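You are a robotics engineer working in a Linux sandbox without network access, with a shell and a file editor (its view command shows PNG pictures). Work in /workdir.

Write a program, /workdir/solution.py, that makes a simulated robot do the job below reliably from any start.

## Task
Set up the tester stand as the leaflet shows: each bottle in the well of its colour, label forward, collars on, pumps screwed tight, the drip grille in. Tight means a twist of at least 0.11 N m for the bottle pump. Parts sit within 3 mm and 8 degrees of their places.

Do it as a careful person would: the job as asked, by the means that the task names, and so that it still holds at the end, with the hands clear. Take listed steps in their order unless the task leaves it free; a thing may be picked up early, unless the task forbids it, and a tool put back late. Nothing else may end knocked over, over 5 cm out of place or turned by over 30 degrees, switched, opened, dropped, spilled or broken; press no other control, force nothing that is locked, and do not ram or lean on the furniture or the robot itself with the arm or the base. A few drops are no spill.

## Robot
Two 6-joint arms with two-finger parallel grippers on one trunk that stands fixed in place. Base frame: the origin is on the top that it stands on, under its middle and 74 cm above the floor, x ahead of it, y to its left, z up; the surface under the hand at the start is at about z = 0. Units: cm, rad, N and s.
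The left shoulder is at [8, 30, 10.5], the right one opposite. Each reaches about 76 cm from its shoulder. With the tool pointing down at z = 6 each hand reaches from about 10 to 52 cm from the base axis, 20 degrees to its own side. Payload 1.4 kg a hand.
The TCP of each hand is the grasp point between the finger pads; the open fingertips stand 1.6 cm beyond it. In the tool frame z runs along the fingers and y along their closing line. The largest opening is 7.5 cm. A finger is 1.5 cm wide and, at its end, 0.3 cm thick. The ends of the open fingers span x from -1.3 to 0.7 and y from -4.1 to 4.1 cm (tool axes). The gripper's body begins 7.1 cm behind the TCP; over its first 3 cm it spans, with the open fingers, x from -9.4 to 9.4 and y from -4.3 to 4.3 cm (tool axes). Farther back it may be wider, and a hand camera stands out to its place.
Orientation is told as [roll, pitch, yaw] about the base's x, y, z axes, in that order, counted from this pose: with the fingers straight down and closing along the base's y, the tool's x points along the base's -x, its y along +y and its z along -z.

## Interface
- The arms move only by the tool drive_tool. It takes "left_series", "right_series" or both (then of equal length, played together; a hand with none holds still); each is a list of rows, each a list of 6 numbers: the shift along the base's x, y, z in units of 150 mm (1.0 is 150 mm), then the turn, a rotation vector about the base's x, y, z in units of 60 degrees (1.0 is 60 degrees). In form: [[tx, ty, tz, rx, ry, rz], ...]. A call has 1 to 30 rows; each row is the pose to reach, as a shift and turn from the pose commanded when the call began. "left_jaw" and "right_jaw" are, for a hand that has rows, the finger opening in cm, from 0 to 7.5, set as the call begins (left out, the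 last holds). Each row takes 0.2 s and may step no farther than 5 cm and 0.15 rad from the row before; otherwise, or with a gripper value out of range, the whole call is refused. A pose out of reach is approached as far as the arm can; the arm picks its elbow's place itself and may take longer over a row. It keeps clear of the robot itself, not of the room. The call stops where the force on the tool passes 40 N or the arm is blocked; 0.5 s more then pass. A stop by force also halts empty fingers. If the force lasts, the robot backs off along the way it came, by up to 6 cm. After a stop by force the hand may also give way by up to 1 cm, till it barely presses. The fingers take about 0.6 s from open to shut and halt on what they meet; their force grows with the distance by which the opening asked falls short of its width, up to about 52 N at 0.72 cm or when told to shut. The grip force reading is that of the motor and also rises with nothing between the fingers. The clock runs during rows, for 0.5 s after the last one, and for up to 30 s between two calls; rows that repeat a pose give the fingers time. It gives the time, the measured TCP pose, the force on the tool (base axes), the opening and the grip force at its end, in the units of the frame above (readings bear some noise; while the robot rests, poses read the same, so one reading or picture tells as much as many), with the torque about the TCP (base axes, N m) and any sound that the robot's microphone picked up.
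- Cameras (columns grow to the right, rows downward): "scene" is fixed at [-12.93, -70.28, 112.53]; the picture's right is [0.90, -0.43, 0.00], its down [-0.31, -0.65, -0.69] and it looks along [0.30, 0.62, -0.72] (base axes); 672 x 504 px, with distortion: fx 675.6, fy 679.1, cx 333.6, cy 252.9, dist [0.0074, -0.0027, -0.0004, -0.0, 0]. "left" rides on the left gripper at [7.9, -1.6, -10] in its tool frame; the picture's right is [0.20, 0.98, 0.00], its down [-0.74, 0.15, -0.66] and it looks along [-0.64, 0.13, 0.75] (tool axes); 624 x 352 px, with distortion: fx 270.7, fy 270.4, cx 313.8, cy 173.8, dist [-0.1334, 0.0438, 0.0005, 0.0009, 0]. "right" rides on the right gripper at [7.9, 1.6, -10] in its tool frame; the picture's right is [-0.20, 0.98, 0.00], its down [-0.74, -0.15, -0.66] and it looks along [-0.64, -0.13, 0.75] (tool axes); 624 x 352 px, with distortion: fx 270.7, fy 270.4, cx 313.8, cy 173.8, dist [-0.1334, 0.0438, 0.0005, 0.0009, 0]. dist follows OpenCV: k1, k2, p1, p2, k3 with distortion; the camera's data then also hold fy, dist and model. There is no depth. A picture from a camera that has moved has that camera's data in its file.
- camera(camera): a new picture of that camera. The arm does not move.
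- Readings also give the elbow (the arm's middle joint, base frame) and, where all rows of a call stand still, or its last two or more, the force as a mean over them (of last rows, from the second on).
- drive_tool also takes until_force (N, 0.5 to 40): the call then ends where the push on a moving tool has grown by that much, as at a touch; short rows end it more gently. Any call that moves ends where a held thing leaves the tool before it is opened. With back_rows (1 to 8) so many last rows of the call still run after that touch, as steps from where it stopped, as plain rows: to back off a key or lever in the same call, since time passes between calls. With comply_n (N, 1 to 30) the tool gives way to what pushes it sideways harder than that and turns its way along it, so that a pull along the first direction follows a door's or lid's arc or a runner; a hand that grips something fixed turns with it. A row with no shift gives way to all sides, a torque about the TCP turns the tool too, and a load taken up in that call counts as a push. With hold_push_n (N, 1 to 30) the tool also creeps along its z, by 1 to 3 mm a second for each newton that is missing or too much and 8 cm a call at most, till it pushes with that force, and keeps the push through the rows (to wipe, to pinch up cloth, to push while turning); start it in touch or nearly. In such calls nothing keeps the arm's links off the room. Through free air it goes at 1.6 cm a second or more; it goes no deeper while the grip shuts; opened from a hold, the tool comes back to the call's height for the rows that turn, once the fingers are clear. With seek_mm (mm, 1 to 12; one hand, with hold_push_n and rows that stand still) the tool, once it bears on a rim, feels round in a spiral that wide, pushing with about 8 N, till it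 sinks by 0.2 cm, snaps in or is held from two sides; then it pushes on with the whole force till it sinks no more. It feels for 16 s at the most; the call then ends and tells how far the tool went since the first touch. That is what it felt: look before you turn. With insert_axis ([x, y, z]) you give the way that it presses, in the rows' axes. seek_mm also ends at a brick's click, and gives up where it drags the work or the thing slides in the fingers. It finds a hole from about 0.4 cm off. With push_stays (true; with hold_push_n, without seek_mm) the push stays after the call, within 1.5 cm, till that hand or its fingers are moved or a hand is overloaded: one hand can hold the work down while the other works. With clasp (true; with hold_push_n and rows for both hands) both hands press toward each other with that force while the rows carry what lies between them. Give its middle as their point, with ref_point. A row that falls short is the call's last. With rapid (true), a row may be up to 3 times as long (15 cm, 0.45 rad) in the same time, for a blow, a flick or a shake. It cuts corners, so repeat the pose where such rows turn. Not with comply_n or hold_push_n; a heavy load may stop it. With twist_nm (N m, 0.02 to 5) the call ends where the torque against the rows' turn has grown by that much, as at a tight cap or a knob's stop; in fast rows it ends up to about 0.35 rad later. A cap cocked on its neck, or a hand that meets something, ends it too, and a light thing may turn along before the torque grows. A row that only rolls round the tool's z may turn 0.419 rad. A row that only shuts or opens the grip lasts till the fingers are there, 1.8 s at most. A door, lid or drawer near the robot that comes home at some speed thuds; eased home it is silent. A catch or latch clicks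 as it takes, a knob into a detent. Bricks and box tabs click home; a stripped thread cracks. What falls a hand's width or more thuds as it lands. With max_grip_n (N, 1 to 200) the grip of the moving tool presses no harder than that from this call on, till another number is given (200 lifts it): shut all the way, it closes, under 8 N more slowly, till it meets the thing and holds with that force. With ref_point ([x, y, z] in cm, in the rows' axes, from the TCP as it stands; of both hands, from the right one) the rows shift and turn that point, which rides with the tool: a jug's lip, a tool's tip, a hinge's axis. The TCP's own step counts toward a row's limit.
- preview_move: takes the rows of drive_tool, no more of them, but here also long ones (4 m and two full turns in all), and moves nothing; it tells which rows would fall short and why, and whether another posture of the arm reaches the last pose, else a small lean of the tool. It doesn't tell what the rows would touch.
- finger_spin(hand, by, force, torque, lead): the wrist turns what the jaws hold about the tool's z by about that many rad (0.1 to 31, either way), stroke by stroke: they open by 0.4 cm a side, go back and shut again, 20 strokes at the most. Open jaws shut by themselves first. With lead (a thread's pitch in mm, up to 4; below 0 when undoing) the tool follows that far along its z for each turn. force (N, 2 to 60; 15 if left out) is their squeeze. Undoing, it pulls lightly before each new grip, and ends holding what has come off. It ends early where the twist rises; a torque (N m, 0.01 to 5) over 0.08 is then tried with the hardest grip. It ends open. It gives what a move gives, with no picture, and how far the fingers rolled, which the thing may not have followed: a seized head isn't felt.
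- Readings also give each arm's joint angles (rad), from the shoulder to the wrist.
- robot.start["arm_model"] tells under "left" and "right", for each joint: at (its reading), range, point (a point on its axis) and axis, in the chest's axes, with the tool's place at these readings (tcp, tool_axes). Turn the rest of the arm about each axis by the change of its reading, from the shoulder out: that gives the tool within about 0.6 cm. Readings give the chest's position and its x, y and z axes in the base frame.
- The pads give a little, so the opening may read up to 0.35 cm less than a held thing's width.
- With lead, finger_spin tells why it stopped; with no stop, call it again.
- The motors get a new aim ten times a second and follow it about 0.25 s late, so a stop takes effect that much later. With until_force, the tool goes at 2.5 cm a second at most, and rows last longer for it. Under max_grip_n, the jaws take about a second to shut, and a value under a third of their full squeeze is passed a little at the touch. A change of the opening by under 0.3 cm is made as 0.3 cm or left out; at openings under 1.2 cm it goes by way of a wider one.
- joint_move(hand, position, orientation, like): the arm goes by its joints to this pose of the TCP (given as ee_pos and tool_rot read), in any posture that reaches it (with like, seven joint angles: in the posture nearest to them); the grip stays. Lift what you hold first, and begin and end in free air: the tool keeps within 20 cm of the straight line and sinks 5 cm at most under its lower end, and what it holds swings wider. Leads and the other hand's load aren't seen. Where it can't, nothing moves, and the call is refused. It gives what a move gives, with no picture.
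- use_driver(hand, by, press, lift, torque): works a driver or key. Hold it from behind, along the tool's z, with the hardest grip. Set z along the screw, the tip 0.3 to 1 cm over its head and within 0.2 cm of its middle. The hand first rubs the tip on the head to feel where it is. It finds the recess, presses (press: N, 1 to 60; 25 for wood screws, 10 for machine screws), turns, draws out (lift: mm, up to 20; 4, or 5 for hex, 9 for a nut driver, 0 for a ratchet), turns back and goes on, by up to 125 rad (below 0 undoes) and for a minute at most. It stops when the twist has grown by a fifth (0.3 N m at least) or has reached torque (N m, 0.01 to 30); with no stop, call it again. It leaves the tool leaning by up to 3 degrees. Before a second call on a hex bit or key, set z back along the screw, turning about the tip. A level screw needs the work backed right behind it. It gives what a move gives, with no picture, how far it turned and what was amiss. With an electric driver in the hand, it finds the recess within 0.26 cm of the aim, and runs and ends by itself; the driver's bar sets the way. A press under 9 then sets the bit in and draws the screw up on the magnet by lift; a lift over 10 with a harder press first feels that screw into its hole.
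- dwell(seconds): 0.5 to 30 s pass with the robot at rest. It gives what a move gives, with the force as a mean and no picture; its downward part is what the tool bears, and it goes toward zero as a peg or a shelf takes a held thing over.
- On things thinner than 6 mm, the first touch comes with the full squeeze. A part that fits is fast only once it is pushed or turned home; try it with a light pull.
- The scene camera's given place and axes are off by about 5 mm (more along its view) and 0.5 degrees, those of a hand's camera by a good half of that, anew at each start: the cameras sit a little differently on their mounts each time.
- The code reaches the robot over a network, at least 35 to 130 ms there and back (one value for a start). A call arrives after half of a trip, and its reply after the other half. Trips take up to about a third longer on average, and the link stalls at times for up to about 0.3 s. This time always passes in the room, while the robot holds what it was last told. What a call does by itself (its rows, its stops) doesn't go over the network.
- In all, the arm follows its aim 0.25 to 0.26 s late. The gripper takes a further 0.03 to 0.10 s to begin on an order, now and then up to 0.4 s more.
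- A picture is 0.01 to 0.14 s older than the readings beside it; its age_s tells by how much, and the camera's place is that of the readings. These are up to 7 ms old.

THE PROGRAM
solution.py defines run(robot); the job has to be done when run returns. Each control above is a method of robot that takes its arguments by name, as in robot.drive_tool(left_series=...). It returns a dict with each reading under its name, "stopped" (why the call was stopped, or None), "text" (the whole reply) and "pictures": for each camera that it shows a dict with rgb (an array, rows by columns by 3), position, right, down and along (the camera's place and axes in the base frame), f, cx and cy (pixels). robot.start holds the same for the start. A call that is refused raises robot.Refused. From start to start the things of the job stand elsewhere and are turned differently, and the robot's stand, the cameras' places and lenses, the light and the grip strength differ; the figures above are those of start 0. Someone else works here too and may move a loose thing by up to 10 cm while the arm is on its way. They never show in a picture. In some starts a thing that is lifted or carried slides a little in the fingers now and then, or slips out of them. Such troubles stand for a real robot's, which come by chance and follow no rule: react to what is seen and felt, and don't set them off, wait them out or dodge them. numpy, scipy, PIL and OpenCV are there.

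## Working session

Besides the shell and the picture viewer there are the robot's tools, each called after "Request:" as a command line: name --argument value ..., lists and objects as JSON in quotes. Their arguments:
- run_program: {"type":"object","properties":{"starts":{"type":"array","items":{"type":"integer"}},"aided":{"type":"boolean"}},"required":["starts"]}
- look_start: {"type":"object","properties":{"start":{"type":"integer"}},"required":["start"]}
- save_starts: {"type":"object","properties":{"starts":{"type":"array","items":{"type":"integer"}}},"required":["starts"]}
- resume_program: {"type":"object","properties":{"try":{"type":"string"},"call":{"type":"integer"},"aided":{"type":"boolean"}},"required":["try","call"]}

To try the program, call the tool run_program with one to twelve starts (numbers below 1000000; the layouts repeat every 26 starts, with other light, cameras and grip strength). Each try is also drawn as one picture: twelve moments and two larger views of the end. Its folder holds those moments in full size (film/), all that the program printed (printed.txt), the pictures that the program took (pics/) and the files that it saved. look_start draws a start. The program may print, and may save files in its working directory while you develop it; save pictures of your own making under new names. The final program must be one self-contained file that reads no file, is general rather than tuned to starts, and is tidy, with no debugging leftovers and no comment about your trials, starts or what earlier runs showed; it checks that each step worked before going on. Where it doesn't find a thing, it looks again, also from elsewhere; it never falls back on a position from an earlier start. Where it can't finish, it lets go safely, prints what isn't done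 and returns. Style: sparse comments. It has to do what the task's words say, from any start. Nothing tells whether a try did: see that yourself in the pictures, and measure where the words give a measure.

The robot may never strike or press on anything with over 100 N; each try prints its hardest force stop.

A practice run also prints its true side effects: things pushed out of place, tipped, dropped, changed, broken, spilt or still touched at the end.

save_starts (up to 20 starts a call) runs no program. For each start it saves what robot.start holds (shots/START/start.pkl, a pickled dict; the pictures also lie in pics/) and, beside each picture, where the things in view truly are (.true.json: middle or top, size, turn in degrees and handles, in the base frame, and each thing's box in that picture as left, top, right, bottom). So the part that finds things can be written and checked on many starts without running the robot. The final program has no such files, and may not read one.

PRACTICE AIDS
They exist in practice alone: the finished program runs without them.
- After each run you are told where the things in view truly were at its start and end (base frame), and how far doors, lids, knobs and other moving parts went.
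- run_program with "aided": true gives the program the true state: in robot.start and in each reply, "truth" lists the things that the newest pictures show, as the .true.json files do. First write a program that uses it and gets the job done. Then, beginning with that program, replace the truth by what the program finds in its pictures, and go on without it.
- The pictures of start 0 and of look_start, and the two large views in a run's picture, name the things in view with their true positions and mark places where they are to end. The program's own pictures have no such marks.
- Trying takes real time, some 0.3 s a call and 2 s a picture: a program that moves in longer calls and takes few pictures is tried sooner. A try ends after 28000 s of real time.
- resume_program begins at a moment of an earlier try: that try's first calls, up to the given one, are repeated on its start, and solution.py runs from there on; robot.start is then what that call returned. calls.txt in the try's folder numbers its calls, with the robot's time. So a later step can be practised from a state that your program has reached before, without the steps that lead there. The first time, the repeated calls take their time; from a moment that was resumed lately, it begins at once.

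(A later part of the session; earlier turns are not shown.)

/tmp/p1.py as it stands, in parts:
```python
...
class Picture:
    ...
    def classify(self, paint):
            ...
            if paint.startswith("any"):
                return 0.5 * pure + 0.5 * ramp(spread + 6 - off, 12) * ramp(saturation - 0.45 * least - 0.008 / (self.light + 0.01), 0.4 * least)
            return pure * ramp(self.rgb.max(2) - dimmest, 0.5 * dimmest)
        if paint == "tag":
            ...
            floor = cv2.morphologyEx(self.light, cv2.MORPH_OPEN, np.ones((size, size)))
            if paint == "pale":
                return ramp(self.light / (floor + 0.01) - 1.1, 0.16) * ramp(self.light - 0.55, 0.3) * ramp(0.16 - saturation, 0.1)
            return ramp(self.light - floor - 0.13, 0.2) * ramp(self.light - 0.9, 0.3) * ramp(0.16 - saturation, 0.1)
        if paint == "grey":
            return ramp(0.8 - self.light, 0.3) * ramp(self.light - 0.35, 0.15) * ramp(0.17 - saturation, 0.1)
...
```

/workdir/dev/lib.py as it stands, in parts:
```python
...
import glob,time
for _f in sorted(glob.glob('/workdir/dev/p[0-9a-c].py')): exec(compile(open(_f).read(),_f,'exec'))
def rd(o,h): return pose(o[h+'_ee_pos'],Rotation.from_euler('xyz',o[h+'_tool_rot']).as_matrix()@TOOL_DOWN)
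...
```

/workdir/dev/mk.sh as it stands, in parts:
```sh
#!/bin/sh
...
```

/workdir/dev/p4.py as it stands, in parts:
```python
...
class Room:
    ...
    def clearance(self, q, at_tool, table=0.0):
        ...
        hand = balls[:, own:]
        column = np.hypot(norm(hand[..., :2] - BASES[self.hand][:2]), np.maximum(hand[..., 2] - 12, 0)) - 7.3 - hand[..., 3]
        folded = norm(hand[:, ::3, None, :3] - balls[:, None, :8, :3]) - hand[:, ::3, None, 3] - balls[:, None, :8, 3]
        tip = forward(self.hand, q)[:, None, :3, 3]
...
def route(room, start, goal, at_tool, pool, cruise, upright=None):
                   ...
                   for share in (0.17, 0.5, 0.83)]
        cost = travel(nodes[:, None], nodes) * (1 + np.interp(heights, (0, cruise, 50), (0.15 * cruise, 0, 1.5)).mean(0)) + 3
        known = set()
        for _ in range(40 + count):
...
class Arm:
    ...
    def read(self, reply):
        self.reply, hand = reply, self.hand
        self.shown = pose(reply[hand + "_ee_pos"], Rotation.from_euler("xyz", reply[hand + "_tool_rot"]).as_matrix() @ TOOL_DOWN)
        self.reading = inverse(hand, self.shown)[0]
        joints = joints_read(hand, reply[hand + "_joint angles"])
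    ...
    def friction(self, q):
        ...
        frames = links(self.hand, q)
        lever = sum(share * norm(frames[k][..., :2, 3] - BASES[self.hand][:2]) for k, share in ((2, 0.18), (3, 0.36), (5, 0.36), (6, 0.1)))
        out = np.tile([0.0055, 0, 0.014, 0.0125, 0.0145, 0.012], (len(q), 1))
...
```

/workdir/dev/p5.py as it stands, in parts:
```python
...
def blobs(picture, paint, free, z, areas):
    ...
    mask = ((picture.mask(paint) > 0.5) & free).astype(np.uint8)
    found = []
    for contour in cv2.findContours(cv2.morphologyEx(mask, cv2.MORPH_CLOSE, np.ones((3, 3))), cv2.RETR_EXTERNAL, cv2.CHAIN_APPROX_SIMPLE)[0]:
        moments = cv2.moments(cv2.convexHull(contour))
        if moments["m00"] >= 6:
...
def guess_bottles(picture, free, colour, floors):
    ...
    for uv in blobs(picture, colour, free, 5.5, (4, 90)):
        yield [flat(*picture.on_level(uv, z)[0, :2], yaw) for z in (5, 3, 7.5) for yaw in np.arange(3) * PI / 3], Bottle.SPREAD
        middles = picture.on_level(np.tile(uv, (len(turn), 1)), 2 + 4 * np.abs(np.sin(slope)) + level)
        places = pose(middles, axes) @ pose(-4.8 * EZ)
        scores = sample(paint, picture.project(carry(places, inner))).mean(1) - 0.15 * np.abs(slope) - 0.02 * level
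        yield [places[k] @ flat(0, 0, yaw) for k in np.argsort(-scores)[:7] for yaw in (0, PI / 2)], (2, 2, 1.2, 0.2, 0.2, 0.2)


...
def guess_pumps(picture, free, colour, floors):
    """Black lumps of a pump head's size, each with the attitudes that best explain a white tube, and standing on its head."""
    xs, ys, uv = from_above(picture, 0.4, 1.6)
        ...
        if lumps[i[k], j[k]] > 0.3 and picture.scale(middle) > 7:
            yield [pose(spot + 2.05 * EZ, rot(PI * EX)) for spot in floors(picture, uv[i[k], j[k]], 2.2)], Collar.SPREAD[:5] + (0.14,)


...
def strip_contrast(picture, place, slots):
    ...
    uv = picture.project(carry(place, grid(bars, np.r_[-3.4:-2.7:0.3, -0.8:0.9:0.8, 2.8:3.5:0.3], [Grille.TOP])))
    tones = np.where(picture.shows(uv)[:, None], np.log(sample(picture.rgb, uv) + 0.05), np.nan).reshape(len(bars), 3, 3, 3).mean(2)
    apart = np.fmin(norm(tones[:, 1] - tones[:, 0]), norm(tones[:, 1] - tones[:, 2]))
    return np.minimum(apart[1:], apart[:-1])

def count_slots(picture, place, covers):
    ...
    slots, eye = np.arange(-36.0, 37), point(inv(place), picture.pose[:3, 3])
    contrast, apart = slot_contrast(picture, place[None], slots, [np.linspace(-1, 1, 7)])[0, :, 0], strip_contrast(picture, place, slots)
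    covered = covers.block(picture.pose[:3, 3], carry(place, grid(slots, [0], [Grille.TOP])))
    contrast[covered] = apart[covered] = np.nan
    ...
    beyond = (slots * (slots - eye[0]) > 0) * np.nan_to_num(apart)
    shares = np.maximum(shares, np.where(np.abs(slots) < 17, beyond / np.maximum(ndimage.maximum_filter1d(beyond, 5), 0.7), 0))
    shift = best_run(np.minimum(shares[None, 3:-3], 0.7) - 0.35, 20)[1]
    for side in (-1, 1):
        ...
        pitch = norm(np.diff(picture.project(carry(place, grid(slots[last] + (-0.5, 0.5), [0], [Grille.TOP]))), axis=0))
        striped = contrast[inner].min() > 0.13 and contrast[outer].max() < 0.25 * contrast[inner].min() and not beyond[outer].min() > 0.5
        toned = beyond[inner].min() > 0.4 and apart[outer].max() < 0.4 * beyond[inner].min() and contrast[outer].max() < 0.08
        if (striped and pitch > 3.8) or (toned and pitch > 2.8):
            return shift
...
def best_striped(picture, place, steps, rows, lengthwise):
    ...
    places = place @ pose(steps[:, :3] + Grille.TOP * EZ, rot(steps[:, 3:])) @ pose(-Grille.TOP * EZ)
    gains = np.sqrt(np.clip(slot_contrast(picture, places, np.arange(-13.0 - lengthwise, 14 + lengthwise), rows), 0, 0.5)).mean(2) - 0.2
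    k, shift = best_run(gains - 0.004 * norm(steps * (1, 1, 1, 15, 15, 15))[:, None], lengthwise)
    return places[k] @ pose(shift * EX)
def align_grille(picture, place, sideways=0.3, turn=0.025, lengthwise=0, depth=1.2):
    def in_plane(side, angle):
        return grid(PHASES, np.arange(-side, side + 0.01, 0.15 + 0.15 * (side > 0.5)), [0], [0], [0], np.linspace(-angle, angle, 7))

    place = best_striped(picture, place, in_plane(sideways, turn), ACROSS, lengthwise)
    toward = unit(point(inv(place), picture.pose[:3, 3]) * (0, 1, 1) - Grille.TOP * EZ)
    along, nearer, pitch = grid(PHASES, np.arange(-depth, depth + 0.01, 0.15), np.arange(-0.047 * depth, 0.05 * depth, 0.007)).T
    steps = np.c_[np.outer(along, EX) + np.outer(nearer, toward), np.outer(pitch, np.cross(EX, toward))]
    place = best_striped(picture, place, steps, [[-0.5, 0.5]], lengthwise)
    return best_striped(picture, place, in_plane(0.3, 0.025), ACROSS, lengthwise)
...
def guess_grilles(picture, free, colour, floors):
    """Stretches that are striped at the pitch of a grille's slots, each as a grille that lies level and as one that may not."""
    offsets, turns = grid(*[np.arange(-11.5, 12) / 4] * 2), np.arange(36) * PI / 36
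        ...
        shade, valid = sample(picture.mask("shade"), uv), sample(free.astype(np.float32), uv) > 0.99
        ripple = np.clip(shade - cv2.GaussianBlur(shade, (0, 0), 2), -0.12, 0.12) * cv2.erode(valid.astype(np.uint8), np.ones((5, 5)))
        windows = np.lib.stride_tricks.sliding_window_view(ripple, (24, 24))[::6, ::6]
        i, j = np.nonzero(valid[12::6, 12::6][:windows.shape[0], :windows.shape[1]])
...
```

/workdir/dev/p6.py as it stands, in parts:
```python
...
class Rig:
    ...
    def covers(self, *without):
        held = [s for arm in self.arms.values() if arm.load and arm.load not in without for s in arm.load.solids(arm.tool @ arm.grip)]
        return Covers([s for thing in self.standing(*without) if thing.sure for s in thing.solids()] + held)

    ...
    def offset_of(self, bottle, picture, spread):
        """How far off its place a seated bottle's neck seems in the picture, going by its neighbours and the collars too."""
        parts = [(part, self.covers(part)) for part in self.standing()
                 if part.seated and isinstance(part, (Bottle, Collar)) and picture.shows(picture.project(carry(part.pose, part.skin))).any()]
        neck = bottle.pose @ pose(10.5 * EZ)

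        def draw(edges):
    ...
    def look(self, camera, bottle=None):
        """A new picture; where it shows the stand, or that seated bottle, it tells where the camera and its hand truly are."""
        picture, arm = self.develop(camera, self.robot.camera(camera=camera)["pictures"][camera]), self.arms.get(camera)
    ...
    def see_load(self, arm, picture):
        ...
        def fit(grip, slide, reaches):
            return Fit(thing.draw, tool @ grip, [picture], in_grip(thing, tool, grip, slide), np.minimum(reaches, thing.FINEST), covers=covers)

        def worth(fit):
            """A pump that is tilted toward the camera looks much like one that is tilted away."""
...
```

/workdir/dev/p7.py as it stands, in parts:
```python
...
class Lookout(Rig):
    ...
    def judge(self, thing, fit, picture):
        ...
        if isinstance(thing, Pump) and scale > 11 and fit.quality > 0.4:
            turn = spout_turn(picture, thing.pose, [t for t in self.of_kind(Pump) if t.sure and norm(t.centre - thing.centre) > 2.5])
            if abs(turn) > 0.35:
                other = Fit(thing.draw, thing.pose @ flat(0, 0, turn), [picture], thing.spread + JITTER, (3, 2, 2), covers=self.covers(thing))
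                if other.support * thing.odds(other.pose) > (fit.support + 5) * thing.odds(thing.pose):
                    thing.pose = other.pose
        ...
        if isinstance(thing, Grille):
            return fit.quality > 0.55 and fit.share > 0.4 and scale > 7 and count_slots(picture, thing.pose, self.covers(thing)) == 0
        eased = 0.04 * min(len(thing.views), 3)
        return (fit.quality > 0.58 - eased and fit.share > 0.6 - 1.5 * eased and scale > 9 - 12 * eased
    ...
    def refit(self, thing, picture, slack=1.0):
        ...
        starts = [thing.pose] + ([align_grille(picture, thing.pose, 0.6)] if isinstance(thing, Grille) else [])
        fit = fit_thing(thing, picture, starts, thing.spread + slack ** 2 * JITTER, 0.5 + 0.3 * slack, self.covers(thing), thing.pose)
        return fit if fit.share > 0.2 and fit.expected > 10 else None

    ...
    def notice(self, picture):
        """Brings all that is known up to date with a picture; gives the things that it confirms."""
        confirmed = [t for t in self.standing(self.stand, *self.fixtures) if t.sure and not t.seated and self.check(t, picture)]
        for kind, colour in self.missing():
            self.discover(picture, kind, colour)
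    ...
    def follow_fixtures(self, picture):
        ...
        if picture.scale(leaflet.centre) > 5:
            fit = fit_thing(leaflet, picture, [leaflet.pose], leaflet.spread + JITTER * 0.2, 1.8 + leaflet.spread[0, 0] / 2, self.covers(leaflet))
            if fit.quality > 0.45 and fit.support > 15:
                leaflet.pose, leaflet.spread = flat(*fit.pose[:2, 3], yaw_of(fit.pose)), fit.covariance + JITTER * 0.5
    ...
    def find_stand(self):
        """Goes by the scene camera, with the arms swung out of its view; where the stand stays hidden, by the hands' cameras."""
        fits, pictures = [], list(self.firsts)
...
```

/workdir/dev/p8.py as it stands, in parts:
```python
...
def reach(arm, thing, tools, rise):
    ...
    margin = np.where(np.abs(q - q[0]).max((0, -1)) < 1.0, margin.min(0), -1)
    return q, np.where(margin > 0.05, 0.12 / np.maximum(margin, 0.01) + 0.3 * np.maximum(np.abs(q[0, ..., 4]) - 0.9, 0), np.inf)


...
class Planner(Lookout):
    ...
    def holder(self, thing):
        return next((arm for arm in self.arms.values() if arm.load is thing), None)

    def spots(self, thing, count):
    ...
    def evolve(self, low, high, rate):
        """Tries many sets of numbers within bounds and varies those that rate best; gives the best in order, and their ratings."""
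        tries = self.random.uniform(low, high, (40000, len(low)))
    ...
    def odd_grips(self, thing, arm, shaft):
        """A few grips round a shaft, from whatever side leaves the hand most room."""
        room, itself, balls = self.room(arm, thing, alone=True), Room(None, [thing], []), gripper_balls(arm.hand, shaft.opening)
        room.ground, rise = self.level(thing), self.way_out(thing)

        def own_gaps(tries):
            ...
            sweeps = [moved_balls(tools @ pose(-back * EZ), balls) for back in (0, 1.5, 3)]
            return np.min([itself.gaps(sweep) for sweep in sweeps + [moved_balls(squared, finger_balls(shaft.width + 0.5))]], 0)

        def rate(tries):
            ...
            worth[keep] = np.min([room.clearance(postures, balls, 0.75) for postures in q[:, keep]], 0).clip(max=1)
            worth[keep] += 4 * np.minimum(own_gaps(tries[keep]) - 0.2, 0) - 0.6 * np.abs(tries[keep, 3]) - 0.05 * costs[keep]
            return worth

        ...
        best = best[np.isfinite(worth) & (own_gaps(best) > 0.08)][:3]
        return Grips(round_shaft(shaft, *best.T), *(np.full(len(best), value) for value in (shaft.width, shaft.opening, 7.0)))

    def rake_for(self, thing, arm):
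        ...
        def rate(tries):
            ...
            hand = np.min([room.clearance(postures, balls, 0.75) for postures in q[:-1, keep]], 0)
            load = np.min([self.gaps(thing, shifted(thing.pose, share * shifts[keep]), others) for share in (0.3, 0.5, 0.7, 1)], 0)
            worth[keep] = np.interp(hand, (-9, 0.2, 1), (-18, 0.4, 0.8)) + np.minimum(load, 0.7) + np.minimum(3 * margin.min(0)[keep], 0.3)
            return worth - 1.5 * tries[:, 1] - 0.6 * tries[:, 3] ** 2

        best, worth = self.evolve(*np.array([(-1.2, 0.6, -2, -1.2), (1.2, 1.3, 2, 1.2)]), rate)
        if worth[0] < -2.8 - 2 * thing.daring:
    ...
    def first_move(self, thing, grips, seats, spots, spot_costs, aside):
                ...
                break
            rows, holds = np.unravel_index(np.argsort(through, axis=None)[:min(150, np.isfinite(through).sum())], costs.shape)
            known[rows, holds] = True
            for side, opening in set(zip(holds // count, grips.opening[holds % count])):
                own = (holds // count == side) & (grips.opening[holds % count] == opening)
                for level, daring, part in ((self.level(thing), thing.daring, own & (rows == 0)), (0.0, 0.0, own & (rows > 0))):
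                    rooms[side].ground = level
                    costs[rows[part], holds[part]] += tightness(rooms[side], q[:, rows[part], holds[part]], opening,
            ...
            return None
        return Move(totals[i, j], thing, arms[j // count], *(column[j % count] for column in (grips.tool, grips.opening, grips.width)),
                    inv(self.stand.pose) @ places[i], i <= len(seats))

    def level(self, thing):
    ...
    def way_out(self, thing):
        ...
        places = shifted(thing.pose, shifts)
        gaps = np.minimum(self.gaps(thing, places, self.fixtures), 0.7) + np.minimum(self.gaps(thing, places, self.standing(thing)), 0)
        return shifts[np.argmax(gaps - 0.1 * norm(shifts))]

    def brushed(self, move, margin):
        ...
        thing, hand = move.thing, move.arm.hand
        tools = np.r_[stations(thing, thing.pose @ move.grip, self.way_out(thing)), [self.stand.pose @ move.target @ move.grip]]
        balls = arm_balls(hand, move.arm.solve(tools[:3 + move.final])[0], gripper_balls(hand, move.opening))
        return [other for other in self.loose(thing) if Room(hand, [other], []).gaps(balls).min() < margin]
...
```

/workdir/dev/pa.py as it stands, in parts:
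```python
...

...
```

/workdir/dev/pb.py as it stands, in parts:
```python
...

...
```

```bash
cd /workdir/dev; cat > /tmp/e.py <<'E'
from ed import *
sub('p1.py','''                return 0.5 * pure + 0.5 * ramp(spread + 6 - off, 12) * ramp(saturation - 0.45 * least - 0.008 / (self.light + 0.01), 0.4 * least)
''','''                faint = ramp(saturation - 0.45 * least - 0.008 / (self.light + 0.01), 0.4 * least)
                return 0.5 * pure + 0.5 * ramp(spread + 6 - off, 12) * faint
''')
sub('p1.py','''            if paint == "pale":
                return ramp(self.light / (floor + 0.01) - 1.1, 0.16) * ramp(self.light - 0.55, 0.3) * ramp(0.16 - saturation, 0.1)
            return ramp(self.light - floor - 0.13, 0.2) * ramp(self.light - 0.9, 0.3) * ramp(0.16 - saturation, 0.1)
''','''            plain = ramp(0.16 - saturation, 0.1)
            if paint == "pale":
                return ramp(self.light / (floor + 0.01) - 1.1, 0.16) * ramp(self.light - 0.55, 0.3) * plain
            return ramp(self.light - floor - 0.13, 0.2) * ramp(self.light - 0.9, 0.3) * plain
''')
sub('p4.py','''        cost = travel(nodes[:, None], nodes) * (1 + np.interp(heights, (0, cruise, 50), (0.15 * cruise, 0, 1.5)).mean(0)) + 3
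''','''        toll = np.interp(heights, (0, cruise, 50), (0.15 * cruise, 0, 1.5)).mean(0)
        cost = travel(nodes[:, None], nodes) * (1 + toll) + 3
''')
sub('p4.py','''        self.shown = pose(reply[hand + "_ee_pos"], Rotation.from_euler("xyz", reply[hand + "_tool_rot"]).as_matrix() @ TOOL_DOWN)
''','''        axes = Rotation.from_euler("xyz", reply[hand + "_tool_rot"]).as_matrix() @ TOOL_DOWN
        self.shown = pose(reply[hand + "_ee_pos"], axes)
''')
sub('p4.py','''BASES[self.hand][:2]) for k, share in ((2, 0.18)''','''BASES[self.hand][:2])
                    for k, share in ((2, 0.18)''')
sub('p5.py','''    found = []
    for contour in cv2.findContours(cv2.morphologyEx(mask, cv2.MORPH_CLOSE, np.ones((3, 3))), cv2.RETR_EXTERNAL, cv2.CHAIN_APPROX_SIMPLE)[0]:
''','''    mask, found = cv2.morphologyEx(mask, cv2.MORPH_CLOSE, np.ones((3, 3))), []
    for contour in cv2.findContours(mask, cv2.RETR_EXTERNAL, cv2.CHAIN_APPROX_SIMPLE)[0]:
''')
sub('p5.py','''        yield [flat(*picture.on_level(uv, z)[0, :2], yaw) for z in (5, 3, 7.5) for yaw in np.arange(3) * PI / 3], Bottle.SPREAD
''','''        starts = [flat(*picture.on_level(uv, z)[0, :2], yaw) for z in (5, 3, 7.5) for yaw in np.arange(3) * PI / 3]
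        yield starts, Bottle.SPREAD
''')
sub('p5.py','''        yield [places[k] @ flat(0, 0, yaw) for k in np.argsort(-scores)[:7] for yaw in (0, PI / 2)], (2, 2, 1.2, 0.2, 0.2, 0.2)
''','''        starts = [places[k] @ flat(0, 0, yaw) for k in np.argsort(-scores)[:7] for yaw in (0, PI / 2)]
        yield starts, (2, 2, 1.2, 0.2, 0.2, 0.2)
''')
sub('p5.py','''Black lumps of a pump head's size, each with the attitudes that best explain a white tube, and standing on its head.''','''Black lumps of a pump head's size, each in the attitudes that best explain a white tube, and on its head.''')
sub('p5.py','''            yield [pose(spot + 2.05 * EZ, rot(PI * EX)) for spot in floors(picture, uv[i[k], j[k]], 2.2)], Collar.SPREAD[:5] + (0.14,)
''','''            starts = [pose(spot + 2.05 * EZ, rot(PI * EX)) for spot in floors(picture, uv[i[k], j[k]], 2.2)]
            yield starts, Collar.SPREAD[:5] + (0.14,)
''')
sub('p5.py','''    tones = np.where(picture.shows(uv)[:, None], np.log(sample(picture.rgb, uv) + 0.05), np.nan).reshape(len(bars), 3, 3, 3).mean(2)
''','''    tones = np.where(picture.shows(uv)[:, None], np.log(sample(picture.rgb, uv) + 0.05), np.nan)
    tones = tones.reshape(len(bars), 3, 3, 3).mean(2)
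''')
sub('p5.py','''    contrast, apart = slot_contrast(picture, place[None], slots, [np.linspace(-1, 1, 7)])[0, :, 0], strip_contrast(picture, place, slots)
''','''    contrast = slot_contrast(picture, place[None], slots, [np.linspace(-1, 1, 7)])[0, :, 0]
    apart = strip_contrast(picture, place, slots)
''')
sub('p5.py','''    shares = np.maximum(shares, np.where(np.abs(slots) < 17, beyond / np.maximum(ndimage.maximum_filter1d(beyond, 5), 0.7), 0))
''','''    by_tone = beyond / np.maximum(ndimage.maximum_filter1d(beyond, 5), 0.7)
    shares = np.maximum(shares, np.where(np.abs(slots) < 17, by_tone, 0))
''')
sub('p5.py','''        striped = contrast[inner].min() > 0.13 and contrast[outer].max() < 0.25 * contrast[inner].min() and not beyond[outer].min() > 0.5
        toned = beyond[inner].min() > 0.4 and apart[outer].max() < 0.4 * beyond[inner].min() and contrast[outer].max() < 0.08
''','''        stripes, tone, stray = contrast[inner].min(), beyond[inner].min(), contrast[outer].max()
        striped = stripes > 0.13 and stray < 0.25 * stripes and not beyond[outer].min() > 0.5
        toned = tone > 0.4 and apart[outer].max() < 0.4 * tone and stray < 0.08
''')
sub('p5.py','''    gains = np.sqrt(np.clip(slot_contrast(picture, places, np.arange(-13.0 - lengthwise, 14 + lengthwise), rows), 0, 0.5)).mean(2) - 0.2
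''','''    contrast = slot_contrast(picture, places, np.arange(-13.0 - lengthwise, 14 + lengthwise), rows)
    gains = np.sqrt(np.clip(contrast, 0, 0.5)).mean(2) - 0.2
''')
sub('p5.py','''        return grid(PHASES, np.arange(-side, side + 0.01, 0.15 + 0.15 * (side > 0.5)), [0], [0], [0], np.linspace(-angle, angle, 7))
''','''        across = np.arange(-side, side + 0.01, 0.15 + 0.15 * (side > 0.5))
        return grid(PHASES, across, [0], [0], [0], np.linspace(-angle, angle, 7))
''')
sub('p5.py','''    along, nearer, pitch = grid(PHASES, np.arange(-depth, depth + 0.01, 0.15), np.arange(-0.047 * depth, 0.05 * depth, 0.007)).T
''','''    along, nearer, pitch = grid(PHASES, np.arange(-depth, depth + 0.01, 0.15),
                                np.arange(-0.047 * depth, 0.05 * depth, 0.007)).T
''')
sub('p5.py','''Stretches that are striped at the pitch of a grille's slots, each as a grille that lies level and as one that may not.''','''Stretches striped at the pitch of a grille's slots, each as a grille that lies level and as one that may not.''')
sub('p5.py','''        ripple = np.clip(shade - cv2.GaussianBlur(shade, (0, 0), 2), -0.12, 0.12) * cv2.erode(valid.astype(np.uint8), np.ones((5, 5)))
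''','''        inner = cv2.erode(valid.astype(np.uint8), np.ones((5, 5)))
        ripple = np.clip(shade - cv2.GaussianBlur(shade, (0, 0), 2), -0.12, 0.12) * inner
''')
sub('p6.py','''arm.load not in without for s in arm.load.solids''','''arm.load not in without
                for s in arm.load.solids''')
sub('p6.py','''How far off its place a seated bottle's neck seems in the picture, going by its neighbours and the collars too.''','''How far off its place a seated bottle's neck seems in the picture, going by the other seated parts too.''')
sub('p6.py','''for part in self.standing()
                 if part.seated and isinstance(part, (Bottle, Collar)) and picture.shows(picture.project(carry(part.pose, part.skin))).any()]
''','''for part in self.standing()
                 if part.seated and isinstance(part, (Bottle, Collar))
                 and picture.shows(picture.project(carry(part.pose, part.skin))).any()]
''')
sub('p6.py','''A new picture; where it shows the stand, or that seated bottle, it tells where the camera and its hand truly are.''','''A new picture; where it shows the stand, or that seated bottle, it tells where camera and hand truly are.''')
sub('p6.py','''            return Fit(thing.draw, tool @ grip, [picture], in_grip(thing, tool, grip, slide), np.minimum(reaches, thing.FINEST), covers=covers)
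''','''            return Fit(thing.draw, tool @ grip, [picture], in_grip(thing, tool, grip, slide),
                       np.minimum(reaches, thing.FINEST), covers=covers)
''')
sub('p7.py','''            turn = spout_turn(picture, thing.pose, [t for t in self.of_kind(Pump) if t.sure and norm(t.centre - thing.centre) > 2.5])
''','''            apart = [t for t in self.of_kind(Pump) if t.sure and norm(t.centre - thing.centre) > 2.5]
            turn = spout_turn(picture, thing.pose, apart)
''')
sub('p7.py','''thing.spread + JITTER, (3, 2, 2), covers=self.covers(thing))''','''thing.spread + JITTER, (3, 2, 2),
                            covers=self.covers(thing))''')
sub('p7.py','''            return fit.quality > 0.55 and fit.share > 0.4 and scale > 7 and count_slots(picture, thing.pose, self.covers(thing)) == 0
''','''            return (fit.quality > 0.55 and fit.share > 0.4 and scale > 7
                    and count_slots(picture, thing.pose, self.covers(thing)) == 0)
''')
sub('p7.py','''0.5 + 0.3 * slack, self.covers(thing), thing.pose)''','''0.5 + 0.3 * slack,
                        self.covers(thing), thing.pose)''')
sub('p7.py','''self.standing(self.stand, *self.fixtures) if t.sure and not t.seated and self.check''','''self.standing(self.stand, *self.fixtures)
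                     if t.sure and not t.seated and self.check''')
sub('p7.py','''leaflet.spread + JITTER * 0.2, 1.8 + leaflet''','''leaflet.spread + JITTER * 0.2,
                            1.8 + leaflet''')
sub('p7.py','''Goes by the scene camera, with the arms swung out of its view; where the stand stays hidden, by the hands' cameras.''','''Goes by the scene camera, the arms swung out of its view; where the stand stays hidden, by the hands' own.''')
sub('p8.py','''    return q, np.where(margin > 0.05, 0.12 / np.maximum(margin, 0.01) + 0.3 * np.maximum(np.abs(q[0, ..., 4]) - 0.9, 0), np.inf)
''','''    cost = 0.12 / np.maximum(margin, 0.01) + 0.3 * np.maximum(np.abs(q[0, ..., 4]) - 0.9, 0)
    return q, np.where(margin > 0.05, cost, np.inf)
''')
sub('p8.py','''Tries many sets of numbers within bounds and varies those that rate best; gives the best in order, and their ratings.''','''Tries many sets of numbers within bounds and varies the best; gives those in order, with their ratings.''')
sub('p8.py','''        room, itself, balls = self.room(arm, thing, alone=True), Room(None, [thing], []), gripper_balls(arm.hand, shaft.opening)
''','''        room, itself = self.room(arm, thing, alone=True), Room(None, [thing], [])
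        balls = gripper_balls(arm.hand, shaft.opening)
''')
sub('p8.py','''            return np.min([itself.gaps(sweep) for sweep in sweeps + [moved_balls(squared, finger_balls(shaft.width + 0.5))]], 0)
''','''            shut = moved_balls(squared, finger_balls(shaft.width + 0.5))
            return np.min([itself.gaps(sweep) for sweep in sweeps + [shut]], 0)
''')
sub('p8.py','''            worth[keep] += 4 * np.minimum(own_gaps(tries[keep]) - 0.2, 0) - 0.6 * np.abs(tries[keep, 3]) - 0.05 * costs[keep]
''','''            clash = np.minimum(own_gaps(tries[keep]) - 0.2, 0)
            worth[keep] += 4 * clash - 0.6 * np.abs(tries[keep, 3]) - 0.05 * costs[keep]
''')
sub('p8.py','''        return Grips(round_shaft(shaft, *best.T), *(np.full(''','''        return Grips(round_shaft(shaft, *best.T),
                     *(np.full(''')
sub('p8.py','''shifts[keep]), others) for share in (0.3, 0.5, 0.7, 1)], 0)
            worth[keep] = np.interp(hand, (-9, 0.2, 1), (-18, 0.4, 0.8)) + np.minimum(load, 0.7) + np.minimum(3 * margin.min(0)[keep], 0.3)
''','''shifts[keep]), others)
                           for share in (0.3, 0.5, 0.7, 1)], 0)
            reach = np.minimum(3 * margin.min(0)[keep], 0.3)
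            worth[keep] = np.interp(hand, (-9, 0.2, 1), (-18, 0.4, 0.8)) + np.minimum(load, 0.7) + reach
''')
sub('p8.py','''            rows, holds = np.unravel_index(np.argsort(through, axis=None)[:min(150, np.isfinite(through).sum())], costs.shape)
''','''            cheapest = np.argsort(through, axis=None)[:min(150, np.isfinite(through).sum())]
            rows, holds = np.unravel_index(cheapest, costs.shape)
''')
sub('p8.py','''own & (rows == 0)), (0.0, 0.0,''','''own & (rows == 0)),
                                            (0.0, 0.0,''')
sub('p8.py','''        return Move(totals[i, j], thing, arms[j // count], *(column[j % count] for column in (grips.tool, grips.opening, grips.width)),
                    inv(self.stand.pose) @ places[i], i <= len(seats))
''','''        grip = [column[j % count] for column in (grips.tool, grips.opening, grips.width)]
        return Move(totals[i, j], thing, arms[j // count], *grip, inv(self.stand.pose) @ places[i], i <= len(seats))
''')
sub('p8.py','''        gaps = np.minimum(self.gaps(thing, places, self.fixtures), 0.7) + np.minimum(self.gaps(thing, places, self.standing(thing)), 0)
''','''        gaps = (np.minimum(self.gaps(thing, places, self.fixtures), 0.7)
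                + np.minimum(self.gaps(thing, places, self.standing(thing)), 0))
''')
sub('p8.py','''self.way_out(thing)), [self.stand.pose @ move.target @ move.grip]]''','''self.way_out(thing)),
                      [self.stand.pose @ move.target @ move.grip]]''')
sub('p8.py','''for arm in self.arms.values() for shaft in thing.SHAFTS))''','''for arm in self.arms.values()
                                        for shaft in thing.SHAFTS))''')
sub('p9.py','''        q, margin = arm.solve(inv(arm.error) @ shifted(arm.tool @ pose(axes=rot(self.random.normal(0, 0.07, (count, 3)))), shifts))
''','''        leans = pose(axes=rot(self.random.normal(0, 0.07, (count, 3))))
        q, margin = arm.solve(inv(arm.error) @ shifted(arm.tool @ leans, shifts))
''')
sub('p9.py','''        worth = gaps[-1] + 5 * (gaps.min(0) - gaps[0]) + 3 * np.minimum(margin, 0.2) - 99 * ((margin < 0) | (travel(arm.q, q) > 6))
''','''        unfit = (margin < 0) | (travel(arm.q, q) > 6)
        worth = gaps[-1] + 5 * (gaps.min(0) - gaps[0]) + 3 * np.minimum(margin, 0.2) - 99 * unfit
''')
sub('p9.py','''Makes sure that the load still lies in the hand as it did; one that has slid badly is to be put down and taken anew.''','''Makes sure that the load lies in the hand as it did; one that has slid badly is to be put down and retaken.''')
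sub('p9.py','''        still, risen = (sum(Fit(part.draw, shifted(part.pose, up * EZ), [picture], (0.25, 0.25, 0.15, 0.03, 0.03, 0.02), (6, 4, 2),
''','''        spread = 0.25, 0.25, 0.15, 0.03, 0.03, 0.02
        still, risen = (sum(Fit(part.draw, shifted(part.pose, up * EZ), [picture], spread, (6, 4, 2),
''')
sub('p9.py','''            if arm.solve(tool)[1] < 0.01 or room.clearance(q, gripper_balls(arm.hand, move.opening), 1)[0] < -0.05 - thing.daring:
''','''            if (arm.solve(tool)[1] < 0.01
                    or room.clearance(q, gripper_balls(arm.hand, move.opening), 1)[0] < -0.05 - thing.daring):
''')
sub('p9.py','''        lowest = circle(1.2, 0, 4) if bottle and height < 4 else thing.skin[thing.skin[:, 2] < thing.skin[:, 2].min() + 0.01]
''','''        lowest = (circle(1.2, 0, 4) if bottle and height < 4
                  else thing.skin[thing.skin[:, 2] < thing.skin[:, 2].min() + 0.01])
''')
sub('p9.py','''            if self.sink(arm, seat, gate.inside) or not self.withdraw(arm, (gate.entry + 0.5 - self.height(arm, seat)) * EZ):
''','''            if (self.sink(arm, seat, gate.inside)
                    or not self.withdraw(arm, (gate.entry + 0.5 - self.height(arm, seat)) * EZ)):
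''')
sub('p9.py','''        self.go(arm, arm.solve(above @ inv(arm.grip))[0], upright=(arm.grip[:3, 2], tilt) if isinstance(thing, Bottle) else None)
''','''        upright = (arm.grip[:3, 2], tilt) if isinstance(thing, Bottle) else None
        self.go(arm, arm.solve(above @ inv(arm.grip))[0], upright=upright)
''')
sub('pa.py','''(10, 6, 3, 2), covers=self.covers(pump))''','''(10, 6, 3, 2),
                       covers=self.covers(pump))''')
sub('pa.py','''The most of that turn that the arm can give the pump in one go, its fingers clear of the spout: turn, first yaw, lean.''','''The most of that turn that one stroke can give, the fingers clear of the spout: turn, first yaw, lean.''')
sub('pb.py','''            places = np.concatenate([hinge(2, np.arange(24) * PI / 12, well + (Pump.REST if isinstance(thing, Pump) else Bottle.SHOULDER) * EZ)
''','''            height = Pump.REST if isinstance(thing, Pump) else Bottle.SHOULDER
            places = np.concatenate([hinge(2, np.arange(24) * PI / 12, well + height * EZ)
''')
sub('pb.py','''        return [other for other in others if self.gaps(thing, places, [other]).min() < 0.4] + (self.brushed(move, 1.5) if move else [])
''','''        near = [other for other in others if self.gaps(thing, places, [other]).min() < 0.4]
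        return near + (self.brushed(move, 1.5) if move else [])
''')
sub('pb.py','''Tells whether the thing is in its seat, looking from elsewhere too if it doesn't seem so; else notes where it is.''','''Tells whether the thing is in its seat, looking from elsewhere too in doubt; else notes where it is.''')
sub('pb.py','''                thing.pose = levelled(thing.pose, place @ flat(0, 0, spout_turn(picture, place, set(self.of_kind(Pump)) - {thing})))
''','''                turn = spout_turn(picture, place, set(self.of_kind(Pump)) - {thing})
                thing.pose = levelled(thing.pose, place @ flat(0, 0, turn))
''')
sub('pb.py','''        bottle = self.bottle_under(self.stand.pose @ move.target) if move.final and isinstance(thing, (Collar, Pump)) else None
''','''        on_bottle = move.final and isinstance(thing, (Collar, Pump))
        bottle = self.bottle_under(self.stand.pose @ move.target) if on_bottle else None
''')
sub('pb.py','''        self.subject = next((thing for thing in self.loose() if isinstance(thing, due) and thing.sure and thing.remote), None)
''','''        self.subject = next((t for t in self.loose() if isinstance(t, due) and t.sure and t.remote), None)
''')
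sub('pb.py','''Looks for what is missing, in the empty seats too; where no picture is clear, the likeliest find is taken for it.''','''Looks for what is missing, in the empty seats too; where no picture is clear, the likeliest find counts.''')
sub('pb.py','''The load has slipped: what still hangs in the fingers is to be put down near by, what is gone is to be looked for.''','''The load has slipped: what still hangs in the fingers is to be put down near by, what is gone looked for.''')
E
PYTHONPATH=.:$PYTHONPATH python /tmp/e.py && ./mk.sh && awk 'length>124{print FILENAME":"FNR": "$0}' p[0-9a-c].py
python - <<'E'
# names newly bound in a function that were already used there before the edit
import ast,glob
def fs(p):
    d={}
    for n in ast.walk(ast.parse(open(p).read())):
        if isinstance(n,ast.FunctionDef):
            st=[x.id for x in ast.walk(n) if isinstance(x,ast.Name) and isinstance(x.ctx,ast.Store)]
            al={x.id for x in ast.walk(n) if isinstance(x,ast.Name)}|{a.arg for a in ast.walk(n) if isinstance(a,ast.arg)}
            d.setdefault(n.name,[]).append((st,al))
    return d
for f in sorted(glob.glob('/workdir/dev/p[0-9a-c].py')):
    a,b=fs(f.replace('dev/','dev/bak34/')),fs(f)
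    for k in b:
        for (s0,l0),(s1,l1) in zip(a[k],b[k]):
            new=[x for x in set(s1) if s1.count(x)>s0.count(x)]
            if new: print(f[-5:],k,[(x,'CLASH' if x in l0 else '') for x in new])
E
```

```text
p1.py classify [('plain', ''), ('faint', '')]
p4.py route [('toll', '')]
p4.py read [('axes', '')]
p5.py blobs [('mask', 'CLASH')]
p5.py guess_bottles [('starts', '')]
p5.py guess_pumps [('starts', 'CLASH')]
p5.py strip_contrast [('tones', 'CLASH')]
p5.py count_slots [('tone', ''), ('stripes', ''), ('stray', ''), ('by_tone', '')]
p5.py best_striped [('contrast', '')]
p5.py align_grille [('across', '')]
p5.py guess_grilles [('inner', '')]
p5.py in_plane [('across', '')]
p7.py judge [('apart', '')]
p8.py reach [('cost', '')]
p8.py odd_grips [('shut', ''), ('clash', '')]
p8.py rake_for [('reach', '')]
p8.py first_move [('grip', ''), ('cheapest', '')]
p8.py own_gaps [('shut', '')]
p8.py rate [('clash', '')]
p8.py rate [('reach', '')]
p9.py edge_away [('leans', ''), ('unfit', '')]
p9.py has_risen [('spread', '')]
p9.py put [('upright', '')]
pb.py seats [('height', '')]
pb.py in_the_way [('near', '')]
pb.py confirm [('turn', '')]
pb.py deliver [('on_bottle', '')]
pb.py step [('t', '')]
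```

```bash
cd /workdir/dev; sed -n '/^def guess_pumps/,/^def strip_contrast/p' p5.py; sed -n '/def rake_for/,/def first_move/p' p8.py; diff bak34/p7.py p7.py | head -30; sed -n '/^def guess_bottles/,/^def /p' p5.py
```

```text
def guess_pumps(picture, free, colour, floors):
    """Black lumps of a pump head's size, each in the attitudes that best explain a white tube, and on its head."""
    xs, ys, uv = from_above(picture, 0.4, 1.6)
    black = sample(cv2.morphologyEx(picture.mask("black"), cv2.MORPH_CLOSE, np.ones((3, 3))) * free, uv)
    lumps = cv2.GaussianBlur(black, (0, 0), 2.4) - 0.9 * cv2.GaussianBlur(black, (0, 0), 7)
    i, j = np.nonzero((lumps >= cv2.dilate(lumps, np.ones((7, 7)))) & (lumps > 0.2))
    slopes = np.array([3.5, -22, -10, 18, 33]) * DEG
    axes = pump_attitudes(np.arange(72) * 5 * DEG, slopes, [0])
    level, tube = np.arange(len(axes)) % len(slopes) == 0, np.outer(np.linspace(2.6, 8.8, 12), -EZ)
    white = cv2.dilate(picture.mask("white"), np.ones((3, 3))) * free
    for k in np.argsort(-lumps[i, j])[:14]:
        starts = []
        for middle in floors(picture, uv[i[k], j[k]], 1.6):
            across = axes_from(middle - picture.pose[:3, 3], EX + 0.3 * EY)
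            middles = middle + np.r_[[0 * EX], circle(0.5, 0, 6), circle(1, 0, 8)] @ across.T
            scores = sample(white, picture.project(carry(pose(middles[:, None], axes), tube))).mean(-1)
            scores -= 0.12 * norm(middles - middle)[:, None]
            if scores.max() > 0.2 or lumps[i[k], j[k]] > 0.4:
                best = [np.unravel_index((scores - 9 * skip).argmax(), scores.shape) for skip in (~level, level)]
                starts += [pose(middles[m], axes[n]) @ flat(0, 0, roll, -2.0) for m, n in best for roll in (-1.35, 1.35)]
        if starts:
            yield starts, Pump.SPREAD
        if lumps[i[k], j[k]] > 0.3 and picture.scale(middle) > 7:
            starts = [pose(spot + 2.05 * EZ, rot(PI * EX)) for spot in floors(picture, uv[i[k], j[k]], 2.2)]
            yield starts, Collar.SPREAD[:5] + (0.14,)


def slot_contrast(picture, places, slots, rows):
    """For each place, slot and group of rows, how much darker the slot is than the bars beside it; nan out of view."""
    uv = picture.project(carry(places, grid(np.r_[slots - 0.5, slots[-1] + 0.5, slots], np.ravel(rows), [Grille.TOP])))
    shade = np.where(picture.shows(uv), sample(picture.mask("shade"), uv), np.nan)
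    bars, gaps = np.split(shade.reshape(len(places), -1, *np.shape(rows)).mean(3), [len(slots) + 1], 1)
    return gaps - np.maximum(bars[:, 1:], bars[:, :-1])


def best_run(gains, reach):
    """The row of gains, and the shift along it, at which a grille's slots gain most."""
    sums = np.lib.stride_tricks.sliding_window_view(np.nan_to_num(gains), len(Grille.SLOTS), axis=1).sum(2)
    row, shift = np.unravel_index((sums - 0.003 * np.abs(np.arange(-reach, reach + 1))).argmax(), sums.shape)
    return row, shift - reach


def strip_contrast(picture, place, slots):
    def rake_for(self, thing, arm):
        """The tool's pose with the shut fingers' tips just over a thing's far edge, and the shift that draws it nearer."""
        room, balls, others = self.room(arm, thing, alone=True), gripper_balls(arm.hand, 0), self.standing(thing)
        away, outline = outward(arm, thing), corners(thing.solids()[0]) - thing.centre

        def strokes(turn, lean, roll, way):
            axes, back = leaning(away + turn, lean) @ rot(np.outer(roll, EZ)), rot(np.outer(away + way, EZ)) @ EX
            past = np.quantile(back @ outline.T, 0.75, axis=1, keepdims=True) + 0.8
            return pose(thing.top + past * back - axes @ (0, 0, 1.5), axes), -RAKE * back

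        def rate(tries):
            tools, shifts = strokes(*tries.T)
            path = [shifted(tools, share * shifts - 0.5 * EZ) for share in (0, 0.25, 0.5, 0.75, 1)]
            q, margin = arm.solve(np.array(path + [shifted(tools, 0.25 * shifts + LIFT), shifted(tools, -1.3 * EZ)]))
            keep, worth = np.flatnonzero(margin.min(0) > 0.05)[:1000], np.full(len(tries), -np.inf)
            hand = np.min([room.clearance(postures, balls, 0.75) for postures in q[:-1, keep]], 0)
            load = np.min([self.gaps(thing, shifted(thing.pose, share * shifts[keep]), others)
                           for share in (0.3, 0.5, 0.7, 1)], 0)
            reach = np.minimum(3 * margin.min(0)[keep], 0.3)
            worth[keep] = np.interp(hand, (-9, 0.2, 1), (-18, 0.4, 0.8)) + np.minimum(load, 0.7) + reach
            return worth - 1.5 * tries[:, 1] - 0.6 * tries[:, 3] ** 2

        best, worth = self.evolve(*np.array([(-1.2, 0.6, -2, -1.2), (1.2, 1.3, 2, 1.2)]), rate)
        if worth[0] < -2.8 - 2 * thing.daring:
            raise Trouble(f"the {thing} is out of reach")
        return [each[0] for each in strokes(*best[:1].T)]

    def catches(self, thing, grips):
        """Whether each grip would catch another thing between the fingers as well."""
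        room, gaps = Room(None, self.loose(thing), []), np.zeros(len(grips.width))
        for width in set(grips.width):
            own = grips.width == width
            gaps[own] = room.gaps(moved_balls(thing.pose @ grips.tool[own], finger_balls(max(width - 1, 0))))
        return gaps < -0.05 - thing.daring

    def first_move(self, thing, grips, seats, spots, spot_costs, aside):
74c74,75
<             turn = spout_turn(picture, thing.pose, [t for t in self.of_kind(Pump) if t.sure and norm(t.centre - thing.centre) > 2.5])
---
>             apart = [t for t in self.of_kind(Pump) if t.sure and norm(t.centre - thing.centre) > 2.5]
>             turn = spout_turn(picture, thing.pose, apart)
76c77,78
<                 other = Fit(thing.draw, thing.pose @ flat(0, 0, turn), [picture], thing.spread + JITTER, (3, 2, 2), covers=self.covers(thing))
---
>                 other = Fit(thing.draw, thing.pose @ flat(0, 0, turn), [picture], thing.spread + JITTER, (3, 2, 2),
>                             covers=self.covers(thing))
84c86,87
<             return fit.quality > 0.55 and fit.share > 0.4 and scale > 7 and count_slots(picture, thing.pose, self.covers(thing)) == 0
---
>             return (fit.quality > 0.55 and fit.share > 0.4 and scale > 7
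>                     and count_slots(picture, thing.pose, self.covers(thing)) == 0)
118c121,122
<         fit = fit_thing(thing, picture, starts, thing.spread + slack ** 2 * JITTER, 0.5 + 0.3 * slack, self.covers(thing), thing.pose)
---
>         fit = fit_thing(thing, picture, starts, thing.spread + slack ** 2 * JITTER, 0.5 + 0.3 * slack,
>                         self.covers(thing), thing.pose)
146c150,151
<         confirmed = [t for t in self.standing(self.stand, *self.fixtures) if t.sure and not t.seated and self.check(t, picture)]
---
>         confirmed = [t for t in self.standing(self.stand, *self.fixtures)
>                      if t.sure and not t.seated and self.check(t, picture)]
166c171,172
<             fit = fit_thing(leaflet, picture, [leaflet.pose], leaflet.spread + JITTER * 0.2, 1.8 + leaflet.spread[0, 0] / 2, self.covers(leaflet))
---
>             fit = fit_thing(leaflet, picture, [leaflet.pose], leaflet.spread + JITTER * 0.2,
>                             1.8 + leaflet.spread[0, 0] / 2, self.covers(leaflet))
def guess_bottles(picture, free, colour, floors):
    """Patches of the colour, each as a bottle that stands and as one that lies or leans."""
    turn, slope, level = grid(np.arange(24) * PI / 12, np.array([-15, 0, 15, 35, 55]) * DEG, [0, Stand.TOP]).T
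    axes = rot(np.outer(turn, EZ)) @ rot(np.outer(PI / 2 - slope, EX))
    inner = np.r_[grid([-1.6, 1.6], [-1.2, 1.2], [0.4, 2, 5, 8.3]), grid([0], [0], [9.5, 10.2, 11, 11])]
    paint = cv2.morphologyEx(picture.mask("any " + colour), cv2.MORPH_CLOSE, np.ones((5, 5)))
    for uv in blobs(picture, colour, free, 5.5, (4, 90)):
        starts = [flat(*picture.on_level(uv, z)[0, :2], yaw) for z in (5, 3, 7.5) for yaw in np.arange(3) * PI / 3]
        yield starts, Bottle.SPREAD
        middles = picture.on_level(np.tile(uv, (len(turn), 1)), 2 + 4 * np.abs(np.sin(slope)) + level)
        places = pose(middles, axes) @ pose(-4.8 * EZ)
        scores = sample(paint, picture.project(carry(places, inner))).mean(1) - 0.15 * np.abs(slope) - 0.02 * level
        starts = [places[k] @ flat(0, 0, yaw) for k in np.argsort(-scores)[:7] for yaw in (0, PI / 2)]
        yield starts, (2, 2, 1.2, 0.2, 0.2, 0.2)


def guess_collars(picture, free, colour, floors):
```

```bash
cd /workdir/dev; sed -i 's/            reach = np.minimum(3 \* margin.min(0)\[keep\], 0.3)/            leeway = np.minimum(3 * margin.min(0)[keep], 0.3)/; s/np.minimum(load, 0.7) + reach$/np.minimum(load, 0.7) + leeway/' p8.py; grep -n leeway p8.py; ./mk.sh; timeout 500 python smoke.py 39 22; mkdir -p bak35; cp p[0-9a-c].py bak35/; cp ../solution.py bak35/solution.py; tail -16 ../solution.py; md5sum ../solution.py
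```

```text
29:def tightness(room, q, opening, leeway):
34:        gap[free] = np.minimum(gap[free], room.clearance(postures[free], balls, 0.75) + leeway[free])
130:            leeway = np.minimum(3 * margin.min(0)[keep], 0.3)
131:            worth[keep] = np.interp(hand, (-9, 0.2, 1), (-18, 0.4, 0.8)) + np.minimum(load, 0.7) + leeway
[ 43.607 -16.566   0.   ] -46.932988172651186 [63.964  5.624  0.406] [('blue bottle', np.False_), ('pink bottle', np.False_), ('collar', np.False_), ('collar', np.False_), ('collar', np.False_), ('pump', False), ('grille', np.False_)]
        self.park_both()


def run(robot):
    job = Job(robot)
    if job.attempt(job.get_bearings, 2) and job.attempt(job.calibrate_both, 4):
        job.attempt(lambda: job.search(*ORDER), 3)
        job.work()
        if not job.undone():
            job.attempt(job.review, 2)
            job.work()
        job.attempt(job.finish, 10)
    for what, count in job.undone().items():
        print(f"Not done: {count} {what}")
    if not job.undone():
        print("The tester stand is set up.")
34d89e0ccf0913a6c3633e1a0b3517a6  ../solution.py
enough
```

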